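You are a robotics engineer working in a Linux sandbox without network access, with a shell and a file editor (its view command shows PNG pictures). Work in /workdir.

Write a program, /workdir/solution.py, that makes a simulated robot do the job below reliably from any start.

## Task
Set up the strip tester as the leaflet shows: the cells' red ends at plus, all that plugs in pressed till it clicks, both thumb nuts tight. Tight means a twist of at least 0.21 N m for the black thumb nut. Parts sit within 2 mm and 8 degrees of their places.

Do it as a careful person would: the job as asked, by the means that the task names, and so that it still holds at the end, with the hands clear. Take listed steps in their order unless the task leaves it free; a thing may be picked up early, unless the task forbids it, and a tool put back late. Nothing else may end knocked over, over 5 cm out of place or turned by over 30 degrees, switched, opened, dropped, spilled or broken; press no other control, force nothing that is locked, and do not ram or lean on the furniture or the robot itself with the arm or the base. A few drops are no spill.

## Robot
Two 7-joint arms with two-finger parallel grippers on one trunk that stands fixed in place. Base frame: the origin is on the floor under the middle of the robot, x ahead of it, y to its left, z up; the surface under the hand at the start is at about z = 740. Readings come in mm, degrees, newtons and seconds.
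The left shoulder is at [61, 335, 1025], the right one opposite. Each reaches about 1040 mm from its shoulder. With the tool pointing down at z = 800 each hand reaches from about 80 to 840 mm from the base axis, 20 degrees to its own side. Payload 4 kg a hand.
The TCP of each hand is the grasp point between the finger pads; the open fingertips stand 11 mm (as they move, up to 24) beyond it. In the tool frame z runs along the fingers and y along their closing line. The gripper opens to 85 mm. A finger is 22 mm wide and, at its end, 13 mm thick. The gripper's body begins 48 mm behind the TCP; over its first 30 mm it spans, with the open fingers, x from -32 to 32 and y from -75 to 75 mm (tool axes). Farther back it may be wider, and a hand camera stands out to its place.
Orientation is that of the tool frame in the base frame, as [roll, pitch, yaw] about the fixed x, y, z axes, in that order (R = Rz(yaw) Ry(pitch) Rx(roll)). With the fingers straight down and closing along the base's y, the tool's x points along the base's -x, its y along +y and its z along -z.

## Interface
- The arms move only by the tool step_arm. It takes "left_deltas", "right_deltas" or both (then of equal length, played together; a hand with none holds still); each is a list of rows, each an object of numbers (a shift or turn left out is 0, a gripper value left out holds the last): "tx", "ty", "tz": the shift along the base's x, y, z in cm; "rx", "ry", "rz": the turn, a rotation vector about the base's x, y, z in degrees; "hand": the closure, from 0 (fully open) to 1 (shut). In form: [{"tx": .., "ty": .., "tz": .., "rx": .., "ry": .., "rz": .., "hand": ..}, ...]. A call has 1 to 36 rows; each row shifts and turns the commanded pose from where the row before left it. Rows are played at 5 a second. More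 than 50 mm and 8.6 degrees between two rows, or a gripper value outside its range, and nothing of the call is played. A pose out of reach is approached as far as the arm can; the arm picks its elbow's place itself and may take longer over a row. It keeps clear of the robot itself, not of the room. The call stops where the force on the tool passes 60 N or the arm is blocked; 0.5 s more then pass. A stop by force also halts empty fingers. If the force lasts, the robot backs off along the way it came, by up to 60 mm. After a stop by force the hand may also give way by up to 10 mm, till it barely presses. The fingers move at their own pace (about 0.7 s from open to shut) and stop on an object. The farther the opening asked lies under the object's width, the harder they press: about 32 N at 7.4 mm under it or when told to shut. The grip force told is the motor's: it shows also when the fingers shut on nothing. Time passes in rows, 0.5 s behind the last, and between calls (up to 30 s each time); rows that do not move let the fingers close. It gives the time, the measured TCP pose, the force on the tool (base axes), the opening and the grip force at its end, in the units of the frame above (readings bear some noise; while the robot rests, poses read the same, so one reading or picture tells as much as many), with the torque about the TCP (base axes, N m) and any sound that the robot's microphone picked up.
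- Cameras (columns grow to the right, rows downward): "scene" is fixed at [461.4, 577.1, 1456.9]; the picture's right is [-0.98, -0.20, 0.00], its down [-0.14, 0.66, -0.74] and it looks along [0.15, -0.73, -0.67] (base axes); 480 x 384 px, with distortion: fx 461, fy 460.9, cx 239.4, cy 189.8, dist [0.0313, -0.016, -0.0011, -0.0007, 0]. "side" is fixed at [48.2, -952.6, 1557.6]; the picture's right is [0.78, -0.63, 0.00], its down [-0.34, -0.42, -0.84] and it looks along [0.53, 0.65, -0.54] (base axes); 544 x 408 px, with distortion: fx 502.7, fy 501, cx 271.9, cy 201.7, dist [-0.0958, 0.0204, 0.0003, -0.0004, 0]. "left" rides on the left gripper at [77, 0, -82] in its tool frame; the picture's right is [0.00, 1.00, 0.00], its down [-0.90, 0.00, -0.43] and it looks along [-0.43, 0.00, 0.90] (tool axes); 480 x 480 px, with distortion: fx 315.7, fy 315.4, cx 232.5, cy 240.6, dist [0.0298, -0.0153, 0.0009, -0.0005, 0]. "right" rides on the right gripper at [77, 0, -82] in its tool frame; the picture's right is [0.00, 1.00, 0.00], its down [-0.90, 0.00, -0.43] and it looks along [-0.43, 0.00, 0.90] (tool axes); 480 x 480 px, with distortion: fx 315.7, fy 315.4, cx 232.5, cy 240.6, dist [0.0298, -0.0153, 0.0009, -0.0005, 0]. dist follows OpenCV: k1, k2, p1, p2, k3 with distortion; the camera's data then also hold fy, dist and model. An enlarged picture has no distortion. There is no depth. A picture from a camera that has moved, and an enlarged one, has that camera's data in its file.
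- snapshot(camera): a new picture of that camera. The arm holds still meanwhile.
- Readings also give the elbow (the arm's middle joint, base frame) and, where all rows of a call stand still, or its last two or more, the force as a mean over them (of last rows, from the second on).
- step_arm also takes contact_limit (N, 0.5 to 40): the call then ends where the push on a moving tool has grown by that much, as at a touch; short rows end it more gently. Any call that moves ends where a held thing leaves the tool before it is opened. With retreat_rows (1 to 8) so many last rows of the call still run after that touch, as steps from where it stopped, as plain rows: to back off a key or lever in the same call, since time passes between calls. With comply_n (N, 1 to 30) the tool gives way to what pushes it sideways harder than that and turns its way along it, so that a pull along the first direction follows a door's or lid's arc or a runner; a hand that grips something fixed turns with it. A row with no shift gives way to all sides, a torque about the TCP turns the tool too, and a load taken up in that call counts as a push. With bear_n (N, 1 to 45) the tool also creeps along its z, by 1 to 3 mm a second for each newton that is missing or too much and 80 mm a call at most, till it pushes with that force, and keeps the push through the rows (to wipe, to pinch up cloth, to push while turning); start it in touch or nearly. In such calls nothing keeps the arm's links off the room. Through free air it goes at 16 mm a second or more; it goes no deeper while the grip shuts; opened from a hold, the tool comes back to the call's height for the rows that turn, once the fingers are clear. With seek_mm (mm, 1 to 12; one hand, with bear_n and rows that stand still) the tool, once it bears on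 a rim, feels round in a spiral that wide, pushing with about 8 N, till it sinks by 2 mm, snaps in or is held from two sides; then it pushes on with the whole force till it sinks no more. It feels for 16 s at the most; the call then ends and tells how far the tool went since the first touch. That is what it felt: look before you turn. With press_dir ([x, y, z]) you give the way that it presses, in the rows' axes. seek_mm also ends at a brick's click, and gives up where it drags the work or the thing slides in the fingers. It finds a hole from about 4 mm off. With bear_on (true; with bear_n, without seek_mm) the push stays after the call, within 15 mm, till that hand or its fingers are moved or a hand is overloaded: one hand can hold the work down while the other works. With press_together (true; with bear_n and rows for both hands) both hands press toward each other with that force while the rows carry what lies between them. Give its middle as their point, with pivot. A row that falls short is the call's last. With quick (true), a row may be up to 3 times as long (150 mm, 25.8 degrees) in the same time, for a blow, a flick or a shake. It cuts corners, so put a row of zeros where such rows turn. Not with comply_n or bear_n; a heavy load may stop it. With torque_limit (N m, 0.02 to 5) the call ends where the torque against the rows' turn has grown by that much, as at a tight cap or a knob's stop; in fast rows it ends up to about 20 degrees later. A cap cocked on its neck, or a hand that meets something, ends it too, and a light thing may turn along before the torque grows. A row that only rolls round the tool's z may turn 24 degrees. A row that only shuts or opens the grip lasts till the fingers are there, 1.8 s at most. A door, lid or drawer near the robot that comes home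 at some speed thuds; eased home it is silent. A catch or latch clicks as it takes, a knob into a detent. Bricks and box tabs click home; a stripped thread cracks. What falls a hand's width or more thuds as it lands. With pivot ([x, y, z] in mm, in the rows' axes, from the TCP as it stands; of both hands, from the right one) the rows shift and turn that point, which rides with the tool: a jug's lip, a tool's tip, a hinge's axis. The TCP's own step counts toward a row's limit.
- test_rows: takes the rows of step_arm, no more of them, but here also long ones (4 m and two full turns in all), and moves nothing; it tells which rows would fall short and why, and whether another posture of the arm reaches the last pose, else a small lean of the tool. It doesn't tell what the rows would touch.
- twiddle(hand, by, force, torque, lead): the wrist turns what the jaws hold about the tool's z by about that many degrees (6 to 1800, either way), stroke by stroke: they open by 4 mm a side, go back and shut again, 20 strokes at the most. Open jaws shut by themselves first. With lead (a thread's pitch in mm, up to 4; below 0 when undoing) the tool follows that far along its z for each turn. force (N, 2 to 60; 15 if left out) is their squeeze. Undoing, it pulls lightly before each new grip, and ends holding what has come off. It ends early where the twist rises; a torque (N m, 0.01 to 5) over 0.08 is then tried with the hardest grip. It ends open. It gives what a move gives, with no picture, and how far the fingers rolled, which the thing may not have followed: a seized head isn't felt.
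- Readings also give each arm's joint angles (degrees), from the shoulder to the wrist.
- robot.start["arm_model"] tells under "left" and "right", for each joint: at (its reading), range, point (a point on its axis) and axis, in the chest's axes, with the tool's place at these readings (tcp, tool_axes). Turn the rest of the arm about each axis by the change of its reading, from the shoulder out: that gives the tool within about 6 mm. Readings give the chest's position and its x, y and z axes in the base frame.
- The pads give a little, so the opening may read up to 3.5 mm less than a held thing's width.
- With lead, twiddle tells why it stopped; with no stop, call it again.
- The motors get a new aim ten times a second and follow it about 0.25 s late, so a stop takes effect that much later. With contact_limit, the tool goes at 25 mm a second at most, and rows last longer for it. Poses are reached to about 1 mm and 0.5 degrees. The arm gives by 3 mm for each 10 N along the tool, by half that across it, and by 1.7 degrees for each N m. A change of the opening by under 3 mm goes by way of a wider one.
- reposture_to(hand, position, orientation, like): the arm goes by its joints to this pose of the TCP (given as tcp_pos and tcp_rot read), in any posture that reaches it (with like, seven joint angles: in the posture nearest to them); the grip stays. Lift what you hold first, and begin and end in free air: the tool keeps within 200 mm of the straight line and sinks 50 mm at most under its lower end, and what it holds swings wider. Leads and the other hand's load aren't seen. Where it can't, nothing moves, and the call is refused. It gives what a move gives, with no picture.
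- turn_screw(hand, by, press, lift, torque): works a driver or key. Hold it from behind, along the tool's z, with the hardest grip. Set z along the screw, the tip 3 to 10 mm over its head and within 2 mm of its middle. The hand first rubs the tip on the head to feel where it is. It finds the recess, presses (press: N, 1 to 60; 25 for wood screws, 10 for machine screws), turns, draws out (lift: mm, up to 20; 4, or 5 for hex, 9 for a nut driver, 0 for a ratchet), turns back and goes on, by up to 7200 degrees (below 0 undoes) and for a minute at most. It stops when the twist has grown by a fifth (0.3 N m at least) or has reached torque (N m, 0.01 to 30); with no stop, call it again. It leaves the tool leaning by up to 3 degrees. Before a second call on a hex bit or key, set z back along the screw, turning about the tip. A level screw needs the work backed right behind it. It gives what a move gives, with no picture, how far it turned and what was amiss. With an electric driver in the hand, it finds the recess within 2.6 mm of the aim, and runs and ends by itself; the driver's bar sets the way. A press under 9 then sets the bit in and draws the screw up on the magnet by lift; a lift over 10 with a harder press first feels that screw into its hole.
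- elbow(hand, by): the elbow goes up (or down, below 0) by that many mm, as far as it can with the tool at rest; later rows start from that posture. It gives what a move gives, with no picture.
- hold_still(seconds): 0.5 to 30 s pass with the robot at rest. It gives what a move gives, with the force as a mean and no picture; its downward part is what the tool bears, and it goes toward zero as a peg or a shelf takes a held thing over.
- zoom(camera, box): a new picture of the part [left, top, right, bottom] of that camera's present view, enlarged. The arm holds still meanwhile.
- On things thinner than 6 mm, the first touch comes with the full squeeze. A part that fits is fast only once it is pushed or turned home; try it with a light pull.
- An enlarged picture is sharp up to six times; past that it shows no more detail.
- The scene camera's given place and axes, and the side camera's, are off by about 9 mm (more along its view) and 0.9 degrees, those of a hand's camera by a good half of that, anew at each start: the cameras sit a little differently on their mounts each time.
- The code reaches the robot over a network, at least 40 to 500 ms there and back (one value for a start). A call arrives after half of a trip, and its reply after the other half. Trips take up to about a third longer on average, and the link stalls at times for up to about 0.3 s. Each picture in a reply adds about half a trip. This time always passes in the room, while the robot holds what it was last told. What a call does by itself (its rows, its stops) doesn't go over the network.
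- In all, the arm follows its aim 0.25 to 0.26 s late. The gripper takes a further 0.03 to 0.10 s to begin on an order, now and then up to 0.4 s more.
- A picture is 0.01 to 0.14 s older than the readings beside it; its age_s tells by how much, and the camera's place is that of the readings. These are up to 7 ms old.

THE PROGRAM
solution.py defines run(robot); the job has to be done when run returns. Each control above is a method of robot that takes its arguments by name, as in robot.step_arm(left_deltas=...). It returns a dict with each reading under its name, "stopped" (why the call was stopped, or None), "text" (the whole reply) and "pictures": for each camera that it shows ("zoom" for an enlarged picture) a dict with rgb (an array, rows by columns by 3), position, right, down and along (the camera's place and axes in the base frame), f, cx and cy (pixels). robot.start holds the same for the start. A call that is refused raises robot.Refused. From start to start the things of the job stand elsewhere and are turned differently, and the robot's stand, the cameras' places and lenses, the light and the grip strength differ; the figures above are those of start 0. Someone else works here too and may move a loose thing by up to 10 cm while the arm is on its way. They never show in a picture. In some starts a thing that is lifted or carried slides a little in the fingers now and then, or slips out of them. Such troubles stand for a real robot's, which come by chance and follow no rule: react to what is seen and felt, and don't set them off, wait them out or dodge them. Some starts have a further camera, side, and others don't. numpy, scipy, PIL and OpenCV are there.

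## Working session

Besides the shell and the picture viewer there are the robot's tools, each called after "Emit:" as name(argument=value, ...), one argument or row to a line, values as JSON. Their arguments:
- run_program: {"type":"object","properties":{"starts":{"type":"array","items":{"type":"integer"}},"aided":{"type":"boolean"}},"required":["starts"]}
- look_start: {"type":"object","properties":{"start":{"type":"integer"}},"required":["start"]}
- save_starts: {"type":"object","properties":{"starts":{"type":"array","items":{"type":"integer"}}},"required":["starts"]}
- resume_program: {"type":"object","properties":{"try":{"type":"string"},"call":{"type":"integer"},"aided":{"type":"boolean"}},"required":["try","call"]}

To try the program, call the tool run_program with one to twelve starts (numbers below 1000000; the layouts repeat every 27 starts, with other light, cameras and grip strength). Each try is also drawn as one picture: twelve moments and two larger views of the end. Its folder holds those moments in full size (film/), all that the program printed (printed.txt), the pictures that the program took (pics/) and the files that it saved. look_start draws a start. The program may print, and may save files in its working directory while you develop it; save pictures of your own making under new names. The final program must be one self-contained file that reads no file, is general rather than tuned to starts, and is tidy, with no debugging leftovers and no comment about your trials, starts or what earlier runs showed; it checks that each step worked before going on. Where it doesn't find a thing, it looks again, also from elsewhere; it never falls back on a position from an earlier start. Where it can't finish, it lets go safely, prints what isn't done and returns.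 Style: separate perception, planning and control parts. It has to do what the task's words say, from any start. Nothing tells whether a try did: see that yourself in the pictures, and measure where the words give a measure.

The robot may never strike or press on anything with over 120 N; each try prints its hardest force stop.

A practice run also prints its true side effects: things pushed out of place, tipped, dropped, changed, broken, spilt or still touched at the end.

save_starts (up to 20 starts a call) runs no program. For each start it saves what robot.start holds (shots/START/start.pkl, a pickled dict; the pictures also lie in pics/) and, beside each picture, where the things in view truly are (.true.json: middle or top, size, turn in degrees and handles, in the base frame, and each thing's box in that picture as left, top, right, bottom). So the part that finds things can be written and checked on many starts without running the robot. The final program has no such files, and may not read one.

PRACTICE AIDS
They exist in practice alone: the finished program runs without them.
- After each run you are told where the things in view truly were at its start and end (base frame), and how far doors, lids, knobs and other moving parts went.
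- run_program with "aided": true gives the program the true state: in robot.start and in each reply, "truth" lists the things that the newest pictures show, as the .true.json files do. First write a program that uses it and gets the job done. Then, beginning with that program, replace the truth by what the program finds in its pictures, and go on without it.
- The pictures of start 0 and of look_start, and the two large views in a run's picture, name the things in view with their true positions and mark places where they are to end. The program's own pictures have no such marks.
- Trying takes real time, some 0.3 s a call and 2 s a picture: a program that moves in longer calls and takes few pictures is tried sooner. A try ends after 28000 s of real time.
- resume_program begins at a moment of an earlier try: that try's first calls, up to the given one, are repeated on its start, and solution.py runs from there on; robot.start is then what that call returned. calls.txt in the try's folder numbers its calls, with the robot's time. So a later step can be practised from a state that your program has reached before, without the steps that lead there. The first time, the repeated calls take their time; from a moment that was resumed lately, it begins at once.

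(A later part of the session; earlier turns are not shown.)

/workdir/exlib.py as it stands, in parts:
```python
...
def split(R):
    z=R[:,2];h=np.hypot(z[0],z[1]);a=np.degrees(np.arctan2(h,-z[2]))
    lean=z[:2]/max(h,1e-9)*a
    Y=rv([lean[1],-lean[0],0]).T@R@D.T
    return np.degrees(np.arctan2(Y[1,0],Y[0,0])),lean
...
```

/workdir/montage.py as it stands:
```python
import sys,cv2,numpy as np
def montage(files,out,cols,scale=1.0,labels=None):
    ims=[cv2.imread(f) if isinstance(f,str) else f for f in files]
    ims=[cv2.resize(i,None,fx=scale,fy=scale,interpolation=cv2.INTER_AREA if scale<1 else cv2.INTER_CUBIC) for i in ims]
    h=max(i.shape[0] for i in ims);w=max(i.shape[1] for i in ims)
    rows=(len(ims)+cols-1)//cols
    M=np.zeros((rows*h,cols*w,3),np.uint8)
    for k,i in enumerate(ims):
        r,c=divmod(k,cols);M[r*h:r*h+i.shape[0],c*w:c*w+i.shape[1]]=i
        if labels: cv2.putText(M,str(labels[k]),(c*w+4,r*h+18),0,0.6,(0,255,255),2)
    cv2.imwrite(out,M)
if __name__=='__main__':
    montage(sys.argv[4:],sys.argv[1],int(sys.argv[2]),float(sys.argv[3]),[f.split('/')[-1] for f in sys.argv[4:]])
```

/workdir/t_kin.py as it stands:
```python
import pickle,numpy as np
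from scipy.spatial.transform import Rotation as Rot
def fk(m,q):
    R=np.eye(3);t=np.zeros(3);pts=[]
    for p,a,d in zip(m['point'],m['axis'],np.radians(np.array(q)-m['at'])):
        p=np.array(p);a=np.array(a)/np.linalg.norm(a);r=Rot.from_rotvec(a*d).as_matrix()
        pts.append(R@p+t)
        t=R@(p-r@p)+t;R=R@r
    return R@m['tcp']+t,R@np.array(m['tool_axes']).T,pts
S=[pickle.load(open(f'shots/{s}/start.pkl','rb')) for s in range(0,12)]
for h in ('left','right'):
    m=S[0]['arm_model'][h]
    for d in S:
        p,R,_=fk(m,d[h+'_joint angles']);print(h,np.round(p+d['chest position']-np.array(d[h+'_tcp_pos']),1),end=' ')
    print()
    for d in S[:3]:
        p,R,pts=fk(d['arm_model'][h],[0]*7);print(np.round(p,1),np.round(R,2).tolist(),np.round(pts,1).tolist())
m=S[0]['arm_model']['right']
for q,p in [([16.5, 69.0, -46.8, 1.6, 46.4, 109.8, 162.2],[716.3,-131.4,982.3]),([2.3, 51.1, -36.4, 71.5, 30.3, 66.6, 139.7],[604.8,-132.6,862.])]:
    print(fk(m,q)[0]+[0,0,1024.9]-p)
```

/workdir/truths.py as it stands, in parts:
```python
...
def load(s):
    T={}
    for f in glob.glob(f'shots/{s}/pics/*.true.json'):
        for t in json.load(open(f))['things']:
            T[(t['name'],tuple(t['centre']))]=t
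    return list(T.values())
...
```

View /workdir/v/b.png

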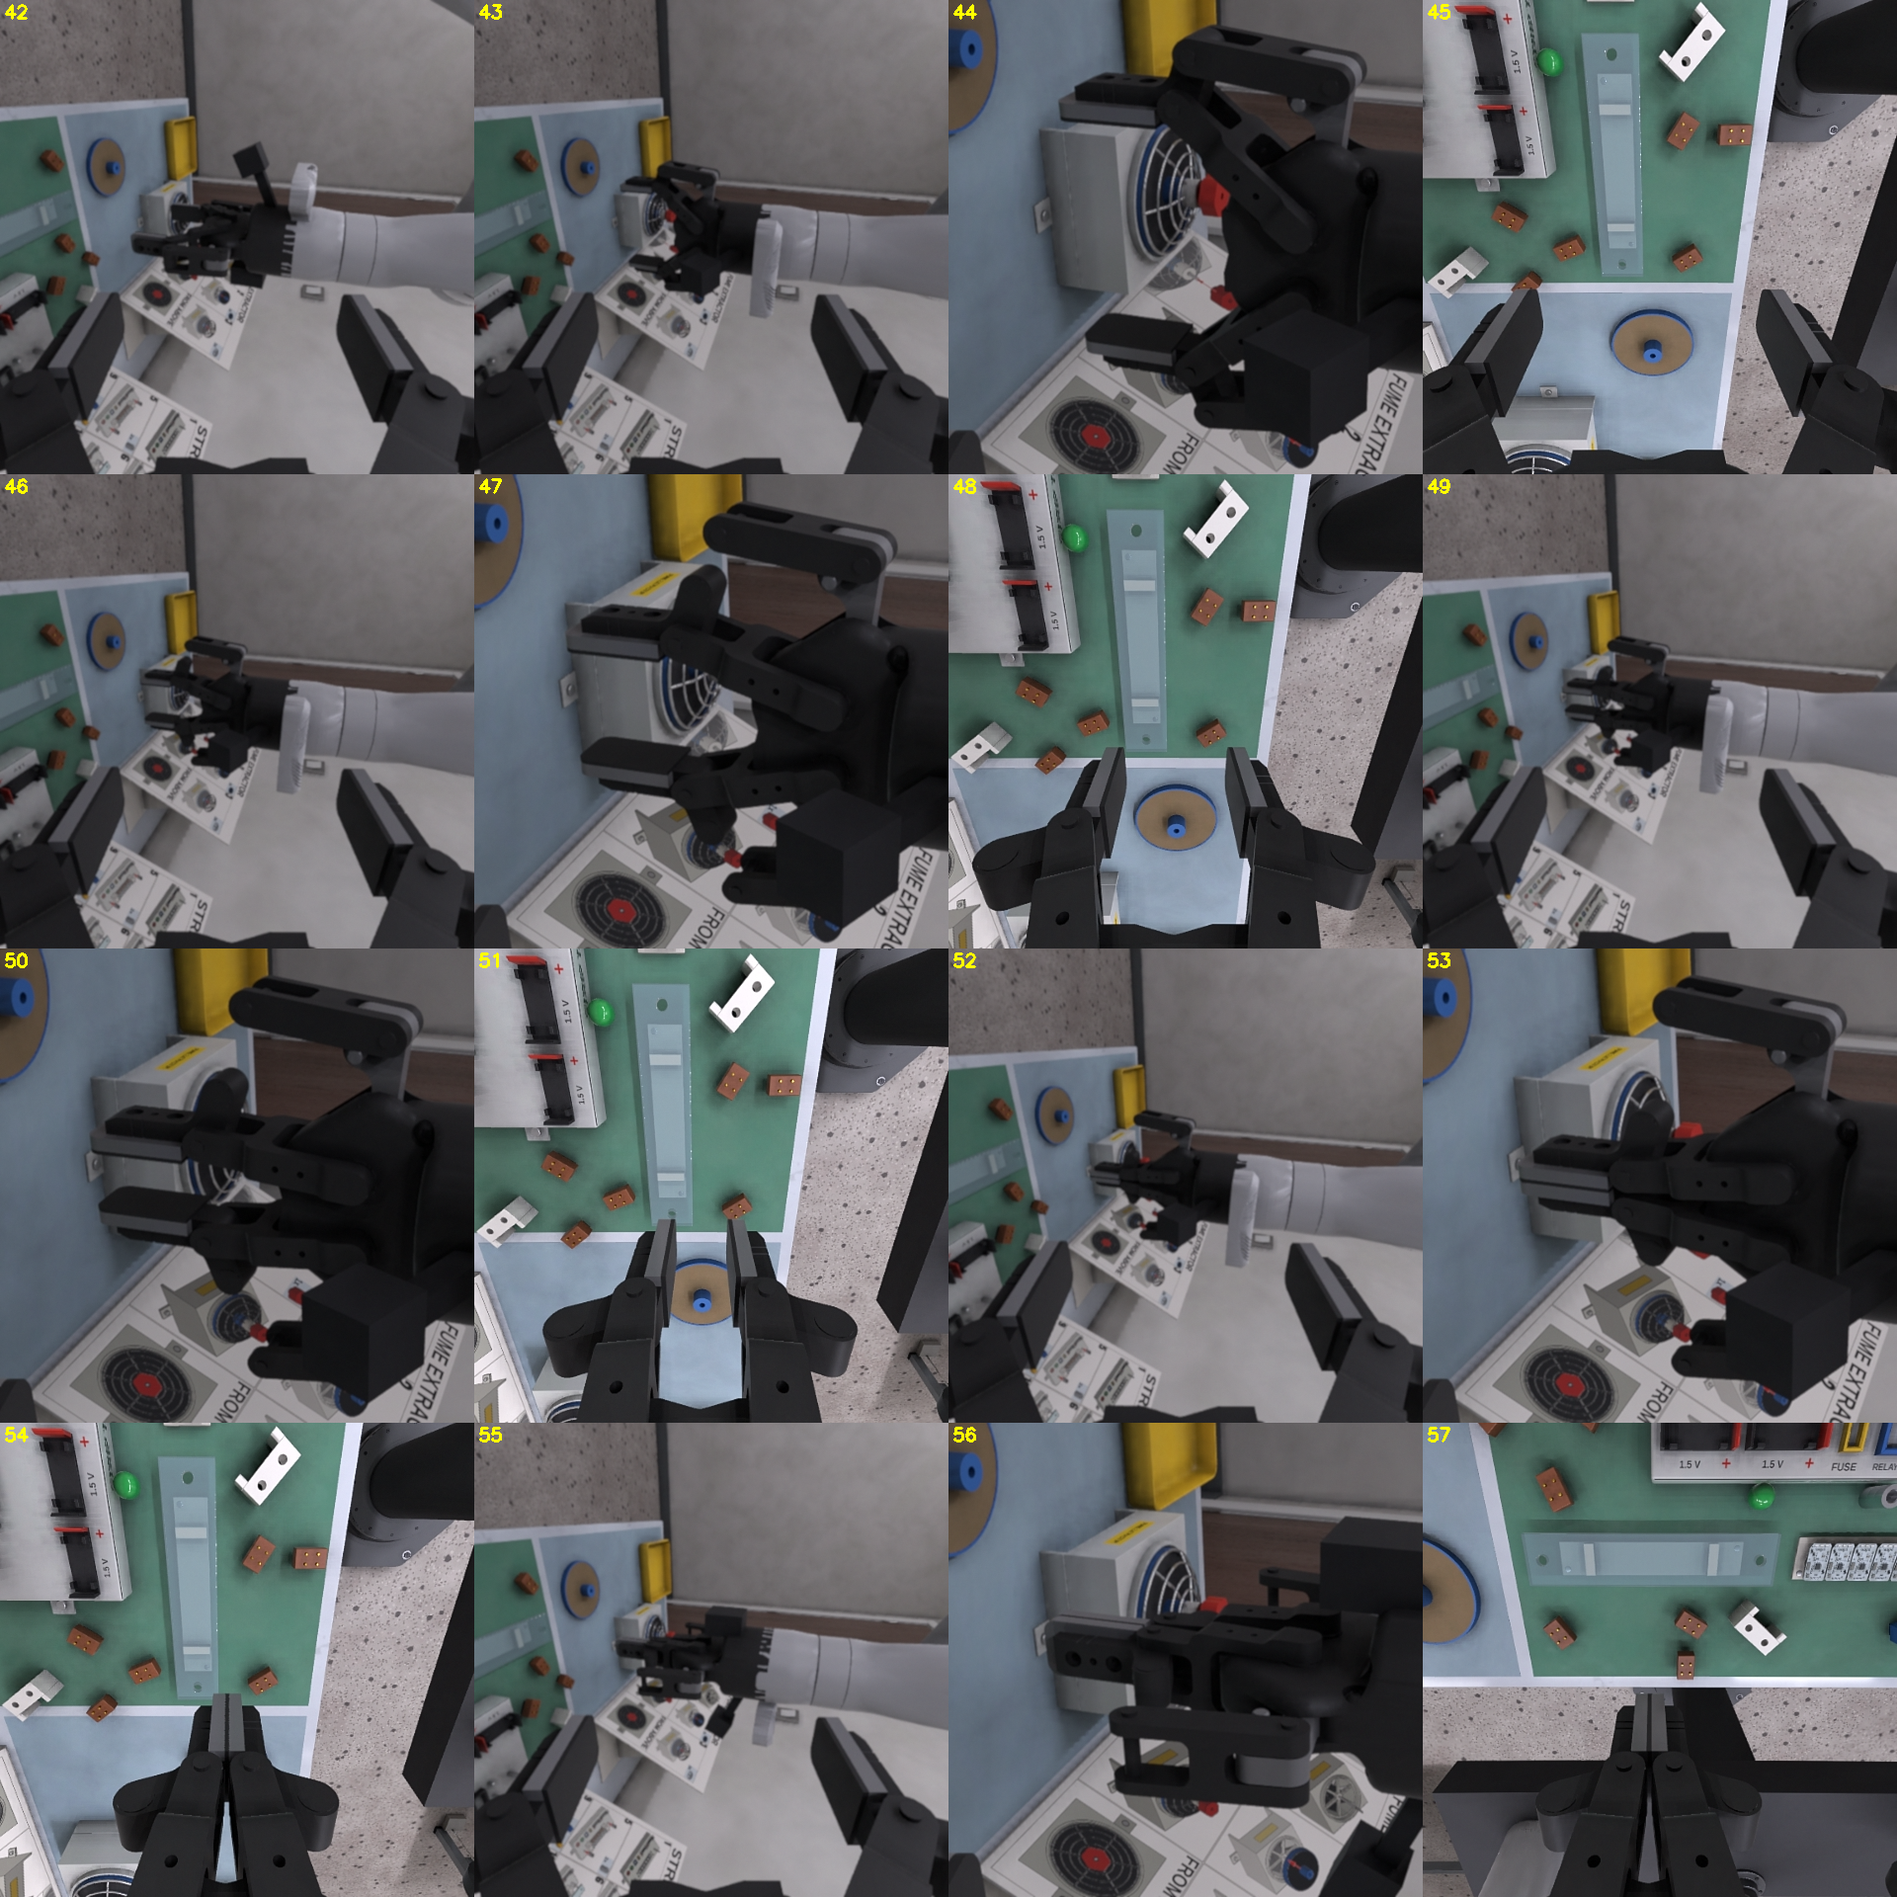

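```bash
cd /workdir; cat > t_ba.py <<'E'
import pickle,numpy as np,cv2,sys
from scipy.optimize import least_squares
from scipy.spatial.transform import Rotation as Rot
from scipy.sparse import lil_matrix
np.set_printoptions(suppress=True,precision=2,linewidth=160)
L=[l for l in pickle.load(open('runs/006_start4/log.pkl','rb')) if l['tag'] in('cal','det')]
def camR(p):
    A=np.array([p['right'],p['down'],p['along']]).T;u,_,v=np.linalg.svd(A);return u@v
sift=cv2.SIFT_create(contrastThreshold=0.02,enable_precise_upscale=True)
for l in L:
    g=cv2.cvtColor(l['pic']['rgb'],cv2.COLOR_RGB2GRAY);k,d=sift.detectAndCompute(g,None)
    l['k']=np.array([x.pt for x in k]);l['d']=d;l['A']=camR(l['pic']);l['c']=np.array(l['pic']['position'])
    l['n']=np.c_[(l['k']-[l['pic']['cx'],l['pic']['cy']])/l['pic']['f'],np.ones(len(k))]
bf=cv2.BFMatcher()
M=[]
for i in range(len(L)):
    for j in range(i):
        a,b=L[i],L[j]
        if np.linalg.norm(a['c']-b['c'])<5: continue
        for m,n in bf.knnMatch(a['d'],b['d'],k=2):
            if m.distance<0.7*n.distance:
                ra=a['A']@a['n'][m.queryIdx];rb=b['A']@b['n'][m.trainIdx]
                pa=a['c']+ra*(770-a['c'][2])/ra[2];pb=b['c']+rb*(770-b['c'][2])/rb[2]
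                if np.linalg.norm(pa-pb)<30 and pa[0]<680: M.append((i,m.queryIdx,j,m.trainIdx))
print(len(M))
M=np.array(M)
na=np.array([L[i]['n'][k] for i,k in M[:,:2]]);nb=np.array([L[i]['n'][k] for i,k in M[:,2:]])
A=np.array([l['A'] for l in L]);C=np.array([l['c'] for l in L]);H=np.array([l['hand']=='left' for l in L]).astype(int)
P=np.array([l['p'] for l in L]);RT=np.array([l['R'] for l in L])
ids={};G=np.array([ids.setdefault(tuple(l['p']),len(ids)) for l in L])
def poses(x,mode):
    e=x[:14].reshape(2,7)[H]
    if mode=='tcp':
        A0=RT@np.array([[0,1,0],[-.903,0,-.4296],[-.4296,0,.903]]).T;C0=P+RT@np.array([77,0,-81.])
    else: A0,C0=A,C
    c=C0+np.einsum('nij,nj->ni',A0,e[:,:3]);a=A0@Rot.from_rotvec(e[:,3:6],degrees=True).as_matrix()
    if len(x)>14:
        d=x[14:].reshape(-1,6)[G];c=c+d[:,:3];a=Rot.from_rotvec(d[:,3:],degrees=True).as_matrix()@a
    return c,a,1+e[:,6]/100
def res(x,mode):
    c,a,s=poses(x,mode)
    def ray(n,i):
        n=n.copy();n[:,:2]/=s[i][:,None];r=np.einsum('nij,nj->ni',a[i],n);return r/np.linalg.norm(r,axis=1)[:,None]
    ra,rb=ray(na,M[:,0]),ray(nb,M[:,2]);n=np.cross(ra,rb);b=c[M[:,2]]-c[M[:,0]]
    # angular epipolar error scaled to mm at 280
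    r=np.einsum('ni,ni->n',n,b)/np.sqrt((np.linalg.norm(np.cross(ra,b),axis=1)**2+np.linalg.norm(np.cross(rb,b),axis=1)**2)/2)*280
    if len(x)>14: r=np.r_[r,(x[14:].reshape(-1,6)/[.5,.5,.5,.1,.1,.1]).ravel()*0.15]
    return r
for mode in('cam','tcp'):
    s=least_squares(res,np.zeros(14),args=(mode,),loss='soft_l1',f_scale=.3)
    s=least_squares(res,s.x,args=(mode,),loss='cauchy',f_scale=.3)
    print(mode,s.x.reshape(2,7),np.median(abs(s.fun)))
    s=least_squares(res,np.r_[s.x,np.zeros(6*len(ids))],args=(mode,),loss='cauchy',f_scale=.3)
    print(s.x[:14].reshape(2,7),np.median(abs(s.fun[:len(M)])));print(s.x[14:].reshape(-1,6))
for l in L[:15]: print(l['c'],l['p'],l['R'].T@(l['c']-l['p']),l['pic']['age_s'])
E
python3 t_ba.py
```

```text
14140
cam [[-1.95  0.69 -9.38 -0.04  0.39 -0.55  1.05]
 [ 4.64  1.14 -8.6  -0.15 -0.52 -0.22  0.91]] 0.25759345060456196
[[ -0.68   4.39 -27.7   -0.36   0.32  -0.83   2.05]
 [  0.47   5.72 -26.08   0.03   0.42  -0.45   1.59]] 0.164294119114879
[[ 0.82 -2.31  0.28  0.07  0.37  0.05]
 [ 0.35 -2.34 -0.95 -0.   -0.12  0.11]
 [-1.27  0.11 -0.43 -0.09  0.21 -0.1 ]
 [-2.2   0.79 -0.03 -0.18 -0.18 -0.08]
 [ 1.3  -0.47 -1.56  0.02  0.04  0.02]
 [ 1.96 -0.13  0.63  0.15  0.29 -0.06]
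 [-0.57 -0.44  1.71 -0.04 -0.05 -0.04]
 [-0.21  0.41 -0.17 -0.09  0.06 -0.02]
 [ 0.95  0.03 -0.37 -0.05 -0.05  0.02]
 [-0.65 -0.32  0.32 -0.01  0.03  0.03]
 [-0.8   0.83  0.31 -0.04 -0.08  0.01]
 [ 2.53 -0.43 -1.02  0.26  0.11 -0.02]
 [ 0.22  0.44  0.18 -0.05  0.13 -0.04]
 [-2.95  0.56  1.66  0.02 -0.05  0.01]]
tcp [[ 1.17  0.94 -7.3  -0.22 -0.29 -0.4  -0.35]
 [ 0.47  3.01 -8.96  0.07  0.19  0.19  0.14]] 0.3176632877595986
[[-0.93 -1.3  -7.05 -0.4   0.14 -0.53  2.2 ]
 [ 0.76  1.11 -5.71 -0.15  0.25 -0.09  1.72]] 0.16159238605589943
[[ 0.42 -0.24  0.51  0.25  0.24  0.06]
 [-0.59  0.3   0.    0.   -0.24  0.04]
 [ 0.39 -0.37  0.47  0.04  0.07 -0.16]
 [-1.87  0.74 -0.53 -0.14 -0.28 -0.03]
 [-0.   -0.81 -0.28 -0.02  0.01 -0.08]
 [ 0.61 -0.2  -0.26  0.09  0.19  0.07]
 [ 0.39  0.    0.03  0.04 -0.1   0.1 ]
 [-1.69  0.01 -0.32 -0.11 -0.01 -0.04]
 [ 0.2   0.08  0.32 -0.06 -0.1  -0.04]
 [-0.    0.19  0.46  0.05  0.05  0.08]
 [-1.08 -0.19  0.45 -0.07 -0.11  0.02]
 [ 0.13 -0.09 -0.56  0.21  0.12 -0.07]
 [ 0.56  0.1  -0.74 -0.09  0.09 -0.06]
 [-0.58  0.45  0.27  0.02 -0.29  0.13]]
[ 542.7   20.2 1032. ] [619.8  19.1 951.7] [ 77.24   0.96 -80.17] 0.1
[ 542.7   20.5 1033. ] [619.8  19.1 951.7] [ 77.24   1.26 -81.17] 0.112
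[ 542.7   20.4 1032.9] [619.8  19.1 951.7] [ 77.24   1.16 -81.07] 0.126
[ 542.7   20.4 1032.9] [619.8  19.1 951.7] [ 77.24   1.16 -81.07] 0.097
[ 542.7   20.4 1032.9] [619.8  19.1 951.7] [ 77.24   1.16 -81.07] 0.125
[410.4  21.3 959.4] [514.4  20.2 918.8] [ 77.1    1.38 -80.74] 0.107
[410.4  21.4 959.6] [514.4  20.2 918.8] [ 77.01   1.48 -80.92] 0.125
[410.4  21.3 959.6] [514.4  20.2 918.8] [ 77.01   1.38 -80.93] 0.103
[410.4  21.4 959.6] [514.4  20.2 918.8] [ 77.01   1.48 -80.92] 0.124
[410.4  21.4 959.6] [514.4  20.2 918.8] [ 77.01   1.48 -80.92] 0.095
[ 534.2   87.3 1023.2] [588.6  32.1 942.6] [ 77.22   0.84 -80.87] 0.117
[ 534.    87.2 1022.9] [588.6  32.1 942.6] [ 77.29   0.63 -80.57] 0.095
[ 534.    87.2 1023. ] [588.6  32.1 942.6] [ 77.29   0.63 -80.67] 0.107
[ 534.    87.2 1023.1] [588.6  32.1 942.6] [ 77.29   0.63 -80.77] 0.124
[ 534.    87.2 1023.1] [588.6  32.1 942.6] [ 77.29   0.63 -80.77] 0.105
```

```bash
cd /workdir; python3 -c "
import pickle,numpy as np
from scipy.spatial.transform import Rotation as Rot
np.set_printoptions(suppress=True,precision=2,linewidth=160)
for s in list(range(12))+[27,28,54]:
    d=pickle.load(open(f'shots/{s}/start.pkl','rb'));o=[]
    for h in ('left','right'):
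        p=d['pictures'][h];R=Rot.from_euler('xyz',d[h+'_tcp_rot'],degrees=True).as_matrix()
        A=np.array([p['right'],p['down'],p['along']]).T
        o+=[R.T@(p['position']-d[h+'_tcp_pos']),Rot.from_matrix(R.T@A@np.array([[0,1,0],[-.903,0,-.4296],[-.4296,0,.903]])).as_rotvec(degrees=True),d['arm_model'][h]['tcp']+np.array(d['chest position'])-d[h+'_tcp_pos']]
    print(s,*o,p['cx'],p['cy'])
L=pickle.load(open('runs/006_start4/log.pkl','rb'))
exec(open('t_kin.py').read().split('S=[')[0])
m=pickle.load(open('shots/4/start.pkl','rb'))['arm_model']
for l in L[4:35:5]+L[35:42]:
    p=l['pic'];A=np.array([p['right'],p['down'],p['along']]).T;h=l['hand']
    Rc=A@np.array([[0,1,0],[-.903,0,-.4296],[-.4296,0,.903]])
    f,Rf,_=fk(m[h],l['st'][h+'_joint angles']);f=f+[0,0,1024.8]
    print(h,p['position']-Rc@[77,0,-81.5]-l['p'],Rot.from_matrix(Rc@l['R'].T).as_rotvec(degrees=True),'fk',f-l['p'],Rot.from_matrix(Rf@l['R'].T).as_rotvec(degrees=True))
"
```

```text
0 [ 76.4  -0.2 -81.3] [ 0.   -0.    0.05] [0.  0.1 0.2] [ 76.66   0.87 -80.93] [0.   0.02 0.03] [0.2 0.  0.2] 232.5 240.6
1 [ 77.26  -0.3  -81.23] [-0.03 -0.02  0.02] [0.1 0.1 0. ] [ 75.7  -0.5 -80.4] [-0.02 -0.02  0.06] [ 0.  -0.1 -0.1] 232.5 240.6
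2 [ 76.6  -0.3 -81.2] [-0.   -0.01 -0.04] [-0.3  0.3  0. ] [ 77.26   1.04 -80.73] [ 0.06  0.02 -0.03] [0.  0.3 0. ] 232.5 240.6
3 [ 76.3   0.4 -81. ] [ 0.1  -0.06  0.05] [ 0.1 -0.1  0. ] [ 78.3   0.5 -80.2] [ 0.07 -0.09  0.07] [ 0.1  0.1 -0.2] 232.5 240.6
4 [ 76.5  -0.5 -81.2] [ 0.01 -0.04  0.02] [ 0.1  0.1 -0.1] [ 77.1   1.2 -80.6] [-0.   -0.05 -0.02] [0.  0.3 0. ] 232.5 240.6
5 [ 76.5   0.6 -81.1] [-0.04 -0.07 -0.09] [0.1 0.4 0.1] [ 77.9   -0.56 -80.2 ] [-0.08 -0.09 -0.13] [ 0.   0.2 -0.2] 232.5 240.6
6 [ 77.4   0.1 -81.4] [-0.05 -0.02  0.07] [-0.1  0.1  0. ] [ 76.3  -0.8 -80.4] [-0.06 -0.08  0.05] [-0.1 -0.1 -0.3] 232.5 240.6
7 [ 76.6  -0.3 -81.4] [ 0.   -0.01  0.07] [0.  0.1 0. ] [ 76.9   1.1 -80.9] [ 0.01 -0.01  0.07] [0.1 0.  0. ] 232.5 240.6
8 [ 76.3  -0.3 -81. ] [-0.09  0.01  0.14] [-0.1  0.1 -0.1] [ 77.8   1.5 -80.5] [-0.09  0.01  0.17] [-0.2  0.   0.1] 232.5 240.6
9 [ 77.3   0.1 -80.9] [-0.03 -0.03 -0.01] [ 0.   0.1 -0.1] [ 78.4  -0.9 -80.2] [-0.01 -0.04 -0.02] [-0.4  0.2  0.2] 232.5 240.6
10 [ 77.5  -0.1 -80.9] [ 0.05 -0.06 -0.04] [ 0.1  0.  -0.3] [ 75.46  -0.96 -80.33] [ 0.08 -0.02 -0.01] [ 0.2  0.  -0.3] 232.5 240.6
11 [ 77.3   0.6 -80.9] [-0.06 -0.05 -0.07] [0.  0.1 0. ] [ 77.   -1.4 -80.3] [-0.06 -0.04 -0.09] [0.1 0.1 0. ] 232.5 240.6
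27 [ 76.5   0.2 -81.1] [-0.1  -0.05  0.02] [-0.1  0.1  0.2] [ 78.8  -0.2 -80.3] [-0.15 -0.08  0.03] [-0.2  0.2  0.2] 232.5 240.6
28 [ 76.4   0.  -81. ] [-0.04 -0.04  0.05] [-0.1  0.1 -0.3] [ 77.06   0.87 -80.93] [-0.05 -0.03 -0.  ] [-0.   0.1  0. ] 232.5 240.6
54 [ 77.5   0.5 -80.8] [ 0.04 -0.09  0.  ] [ 0.1  0.2 -0. ] [ 75.96  -1.23 -80.83] [ 0.02 -0.05 -0.05] [0.2 0.1 0.2] 232.5 240.6
right [-0.01  1.32 -0.21] [ 0.11 -0.16 -0.  ] fk [-0.05 -0.15 -0.5 ] [-0.05  0.1  -0.01]
right [ 0.26  1.34 -0.43] [-0.03 -0.05 -0.07] fk [-0.15  0.74  0.51] [ 0.02 -0.01 -0.01]
right [ 0.24  0.52 -0.64] [-0.07 -0.02 -0.03] fk [-0.09  0.15 -0.58] [0.02 0.04 0.07]
right [-0.21  0.85 -1.14] [-0.1   0.    0.04] fk [-0.18  0.44  0.29] [ 0.07 -0.07  0.05]
right [ 0.26  0.69 -1.19] [-0.06  0.06 -0.08] fk [-0.11 -0.21 -0.66] [ 0.    0.09 -0.01]
right [-0.48  0.92 -1.15] [-0.14  0.08  0.15] fk [0.21 0.16 0.13] [-0.01 -0.02  0.07]
right [-0.15  1.23 -0.85] [-0.02  0.07  0.16] fk [-0.25 -0.22 -0.26] [-0.06  0.04  0.02]
left [ 0.1  -0.43 -0.08] [-0.16 -0.21 -0.09] fk [-0.47 -0.31 -0.14] [ 0.03 -0.01 -0.13]
left [ 1.09 -0.66  0.48] [-0.04 -0.12 -0.07] fk [ 0.31  0.2  -0.31] [-0.05  0.01  0.04]
left [ 0.56 -0.02 -0.35] [ 0.03 -0.02 -0.01] fk [-0.3   0.41 -0.46] [ 0.05  0.08 -0.03]
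left [ 0.11 -0.54  0.46] [ 0.04 -0.   -0.08] fk [-0.33  0.02  0.4 ] [0.   0.02 0.04]
left [ 0.23 -0.25 -0.74] [ 0.09  0.07 -0.03] fk [-0.5  -0.13 -0.18] [-0.04  0.05 -0.04]
left [ 0.31 -0.26 -0.81] [ 0.06  0.08 -0.09] fk [ 0.05 -0.1  -0.29] [ 0.    0.02 -0.03]
left [-0.01 -0.39 -0.05] [-0.02 -0.02  0.06] fk [ 0.06 -0.18  0.65] [-0.06 -0.04  0.06]
```

```bash
cd /workdir; sed -i "s/in('cal','det')/in('det',)/" t_ba.py; sed -i 's/^for l in L\[:15\].*//' t_ba.py; python3 t_ba.py; python3 -c "
from montage import *
import pickle
L=pickle.load(open('runs/006_start4/log.pkl','rb'))
I=[1,2,3,4,21,22,23,24,31,32,33,34]
montage([L[i]['pic']['rgb'][:,:,::-1] for i in I],'v/a.png',4,1.0,I)
"
```

```text
7646
cam [[-1.78  0.9  -9.21  0.01  0.35 -0.54  1.08]
 [ 0.    0.    0.    0.    0.    0.    0.  ]] 0.15769504234811071
[[  -0.74    0.25  -18.51   -0.65   -0.     -0.39    3.33]
 [-643.23  414.36 -679.05 -325.73 -222.63  -68.9  1345.16]] 0.07298714077130498
[[ 0.49 -0.39  0.25  0.17  0.73  0.13]
 [ 0.15  0.12 -0.09 -0.22 -0.15  0.46]
 [-0.33  0.43  0.23  0.05  0.4  -0.07]
 [-2.46  0.48 -0.24 -0.01 -0.09 -0.11]
 [ 0.05 -0.25 -0.5  -0.16  0.01  0.12]
 [ 0.72 -0.09 -0.1   0.28  0.28 -0.12]
 [-0.52 -0.22  0.43 -0.02 -0.03 -0.06]]
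tcp [[ 2.08  1.02 -6.46 -0.22 -0.52 -0.27 -0.66]
 [ 0.    0.    0.    0.    0.    0.    0.  ]] 0.20885479467142543
[[    -0.85     -0.75    -12.59     -0.6       0.07     -0.54      3.16]
 [ -4083.38   4032.25  -7440.71   4677.39  -8503.01 -15482.12  -2082.03]] 0.07149674562911468
[[ 0.11 -0.04  0.61  0.29  0.45  0.07]
 [-0.07  0.3   0.09 -0.09 -0.29  0.31]
 [-0.04 -0.18  0.57  0.05  0.22 -0.17]
 [-2.37  0.67 -0.46 -0.09 -0.18 -0.11]
 [-0.03 -0.54 -0.41 -0.14 -0.03 -0.02]
 [ 0.7  -0.05 -0.43  0.19  0.31 -0.02]
 [-0.08 -0.06  0.13  0.02 -0.1   0.05]]
```

View /workdir/v/a.png

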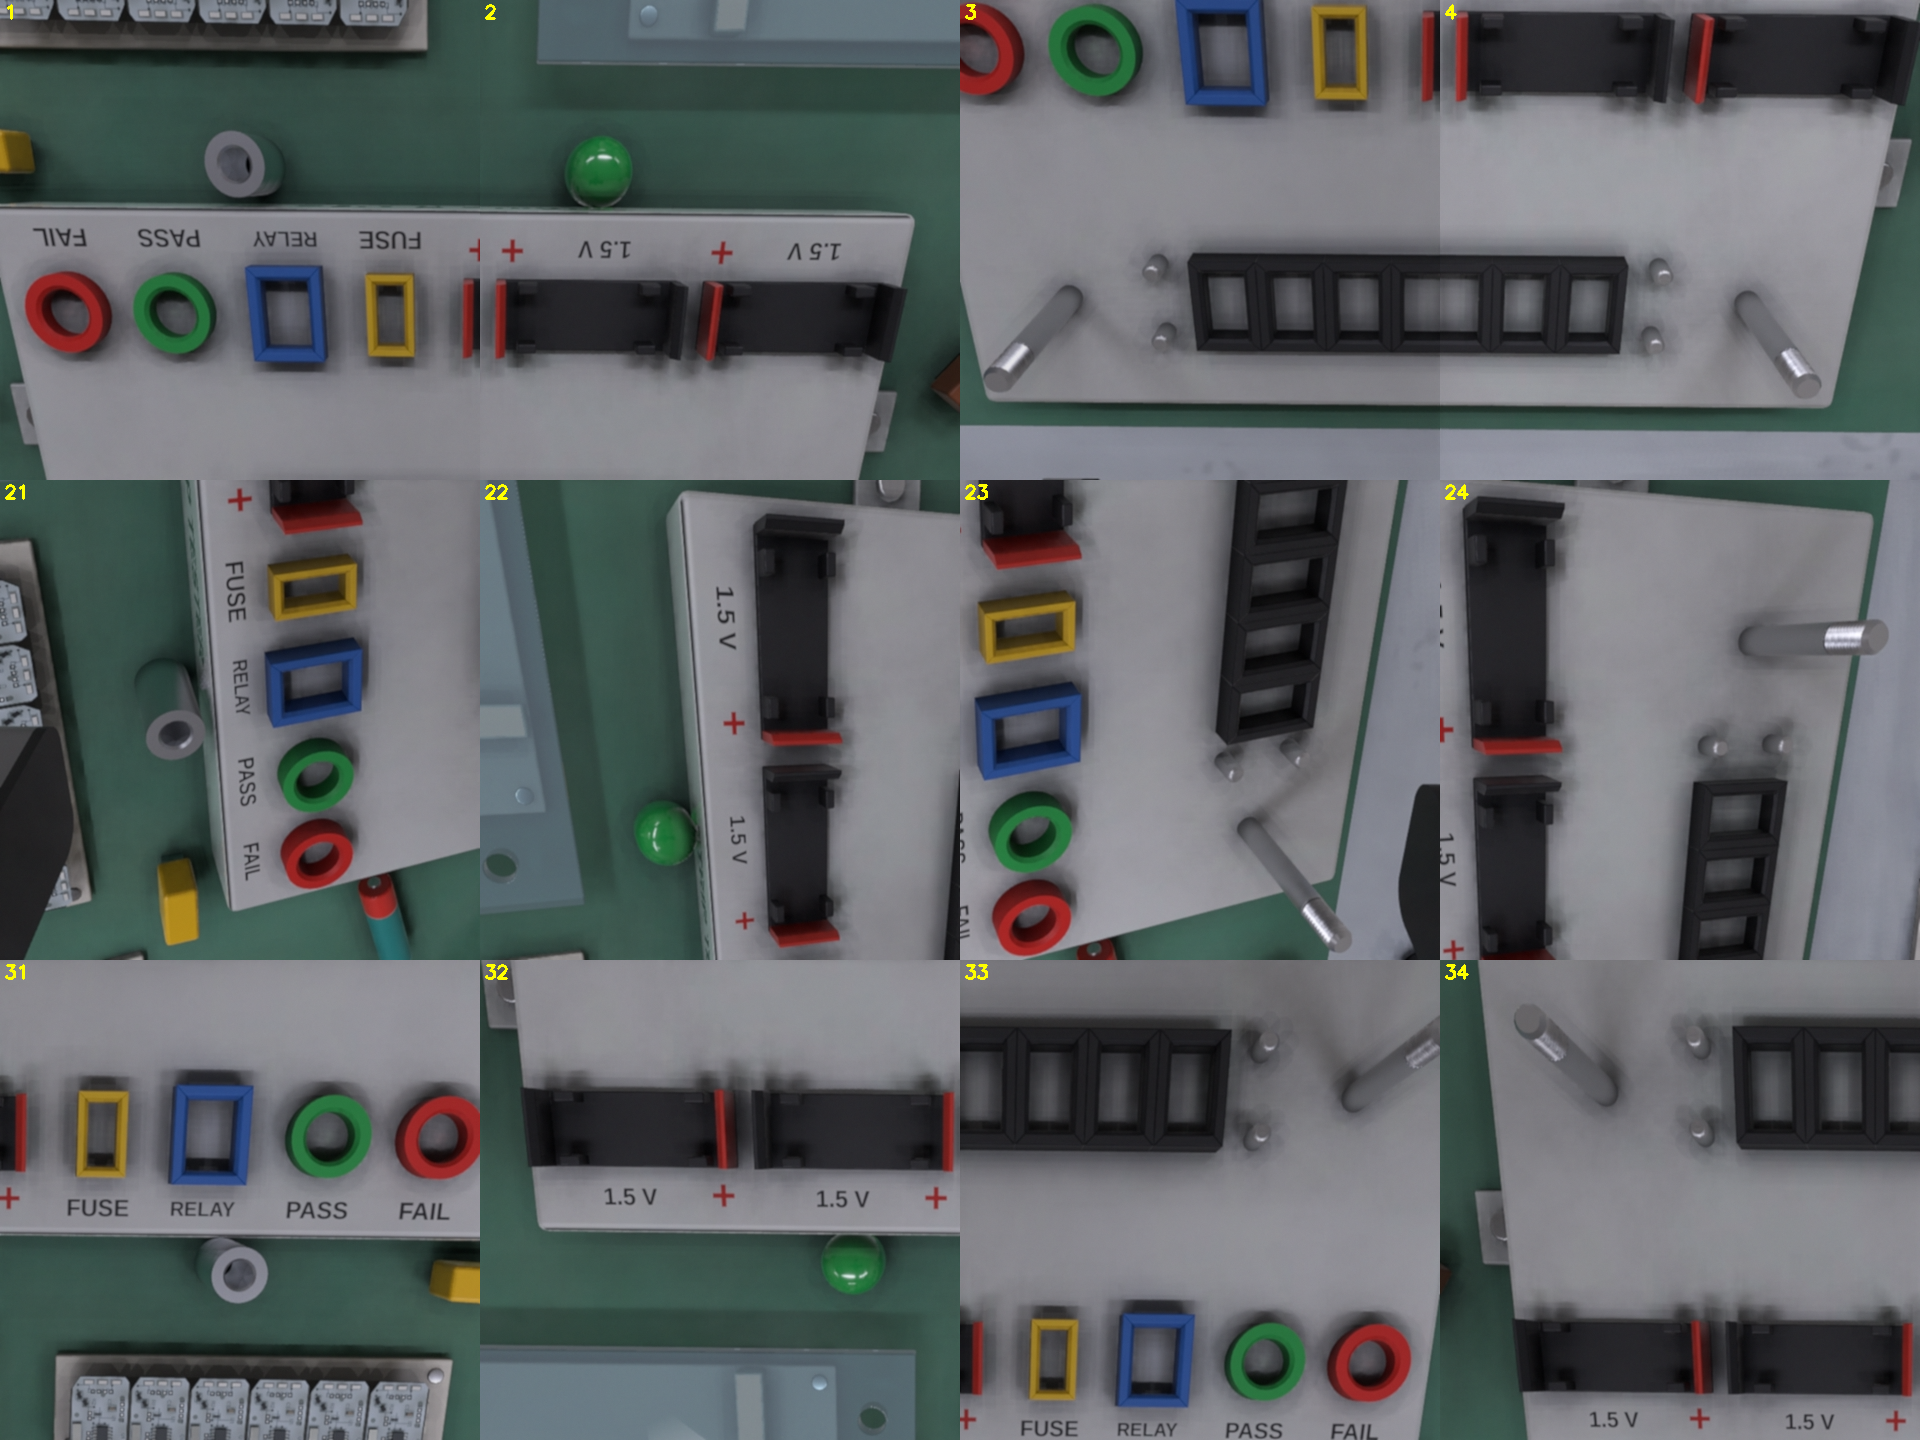

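```bash
cd /workdir; cat > t_or.py <<'E'
import pickle,numpy as np,cv2,sys
from scipy.spatial.transform import Rotation as Rot
from montage import montage
L=[l for l in pickle.load(open('runs/006_start4/log.pkl','rb')) if l['tag'] in('det',)]
e=np.array([-1.78,0.9,-9.21,0.01,0.35,-0.54,1.08])
def cam(p):
    A=np.array([p['right'],p['down'],p['along']]).T;u,_,v=np.linalg.svd(A);A=u@v
    return np.array(p['position'])+A@e[:3],A@Rot.from_rotvec(e[3:6],degrees=True).as_matrix(),p['f']*(1+e[6]/100)
def ortho(ls,z,x0,x1,y0,y1,s):
    X,Y=np.meshgrid(np.arange(x1,x0,-1/s),np.arange(y1,y0,-1/s),indexing='ij');P=np.dstack([X,Y,np.full_like(X,z)])
    acc=0;w=0
    for l in ls:
        p=l['pic'];c,A,f=cam(p);q=(P-c)@A
        u=(q[...,0]/q[...,2]*f+p['cx']).astype('f4');v=(q[...,1]/q[...,2]*f+p['cy']).astype('f4')
        m=((u>0)&(u<479)&(v>0)&(v<479))[...,None]
        acc=acc+cv2.remap(p['rgb'],u,v,cv2.INTER_CUBIC)*m*1.0;w=w+m
    im=np.clip(acc/np.maximum(w,1)*1.4,0,255).astype('u1')[:,:,::-1].copy()
    for x in range(int(x0//10+1)*10,int(x1),10):
        r=int((x1-x)*s);cv2.line(im,(0,r),(12,r),(0,255,255));cv2.putText(im,str(x),(12,r+4),0,.35,(0,255,255))
    for y in range(int(y0//10+1)*10,int(y1),10):
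        r=int((y1-y)*s);cv2.line(im,(r,0),(r,12),(0,255,255));cv2.putText(im,str(y),(r-8,22),0,.35,(0,255,255))
    return im
montage([ortho(L[:4]+L[-4:]+L[12:16],z,535,705,-145,195,5) for z in (770,778)],'v/a.png',1)
E
python3 t_or.py
```

```text
(no output)
```

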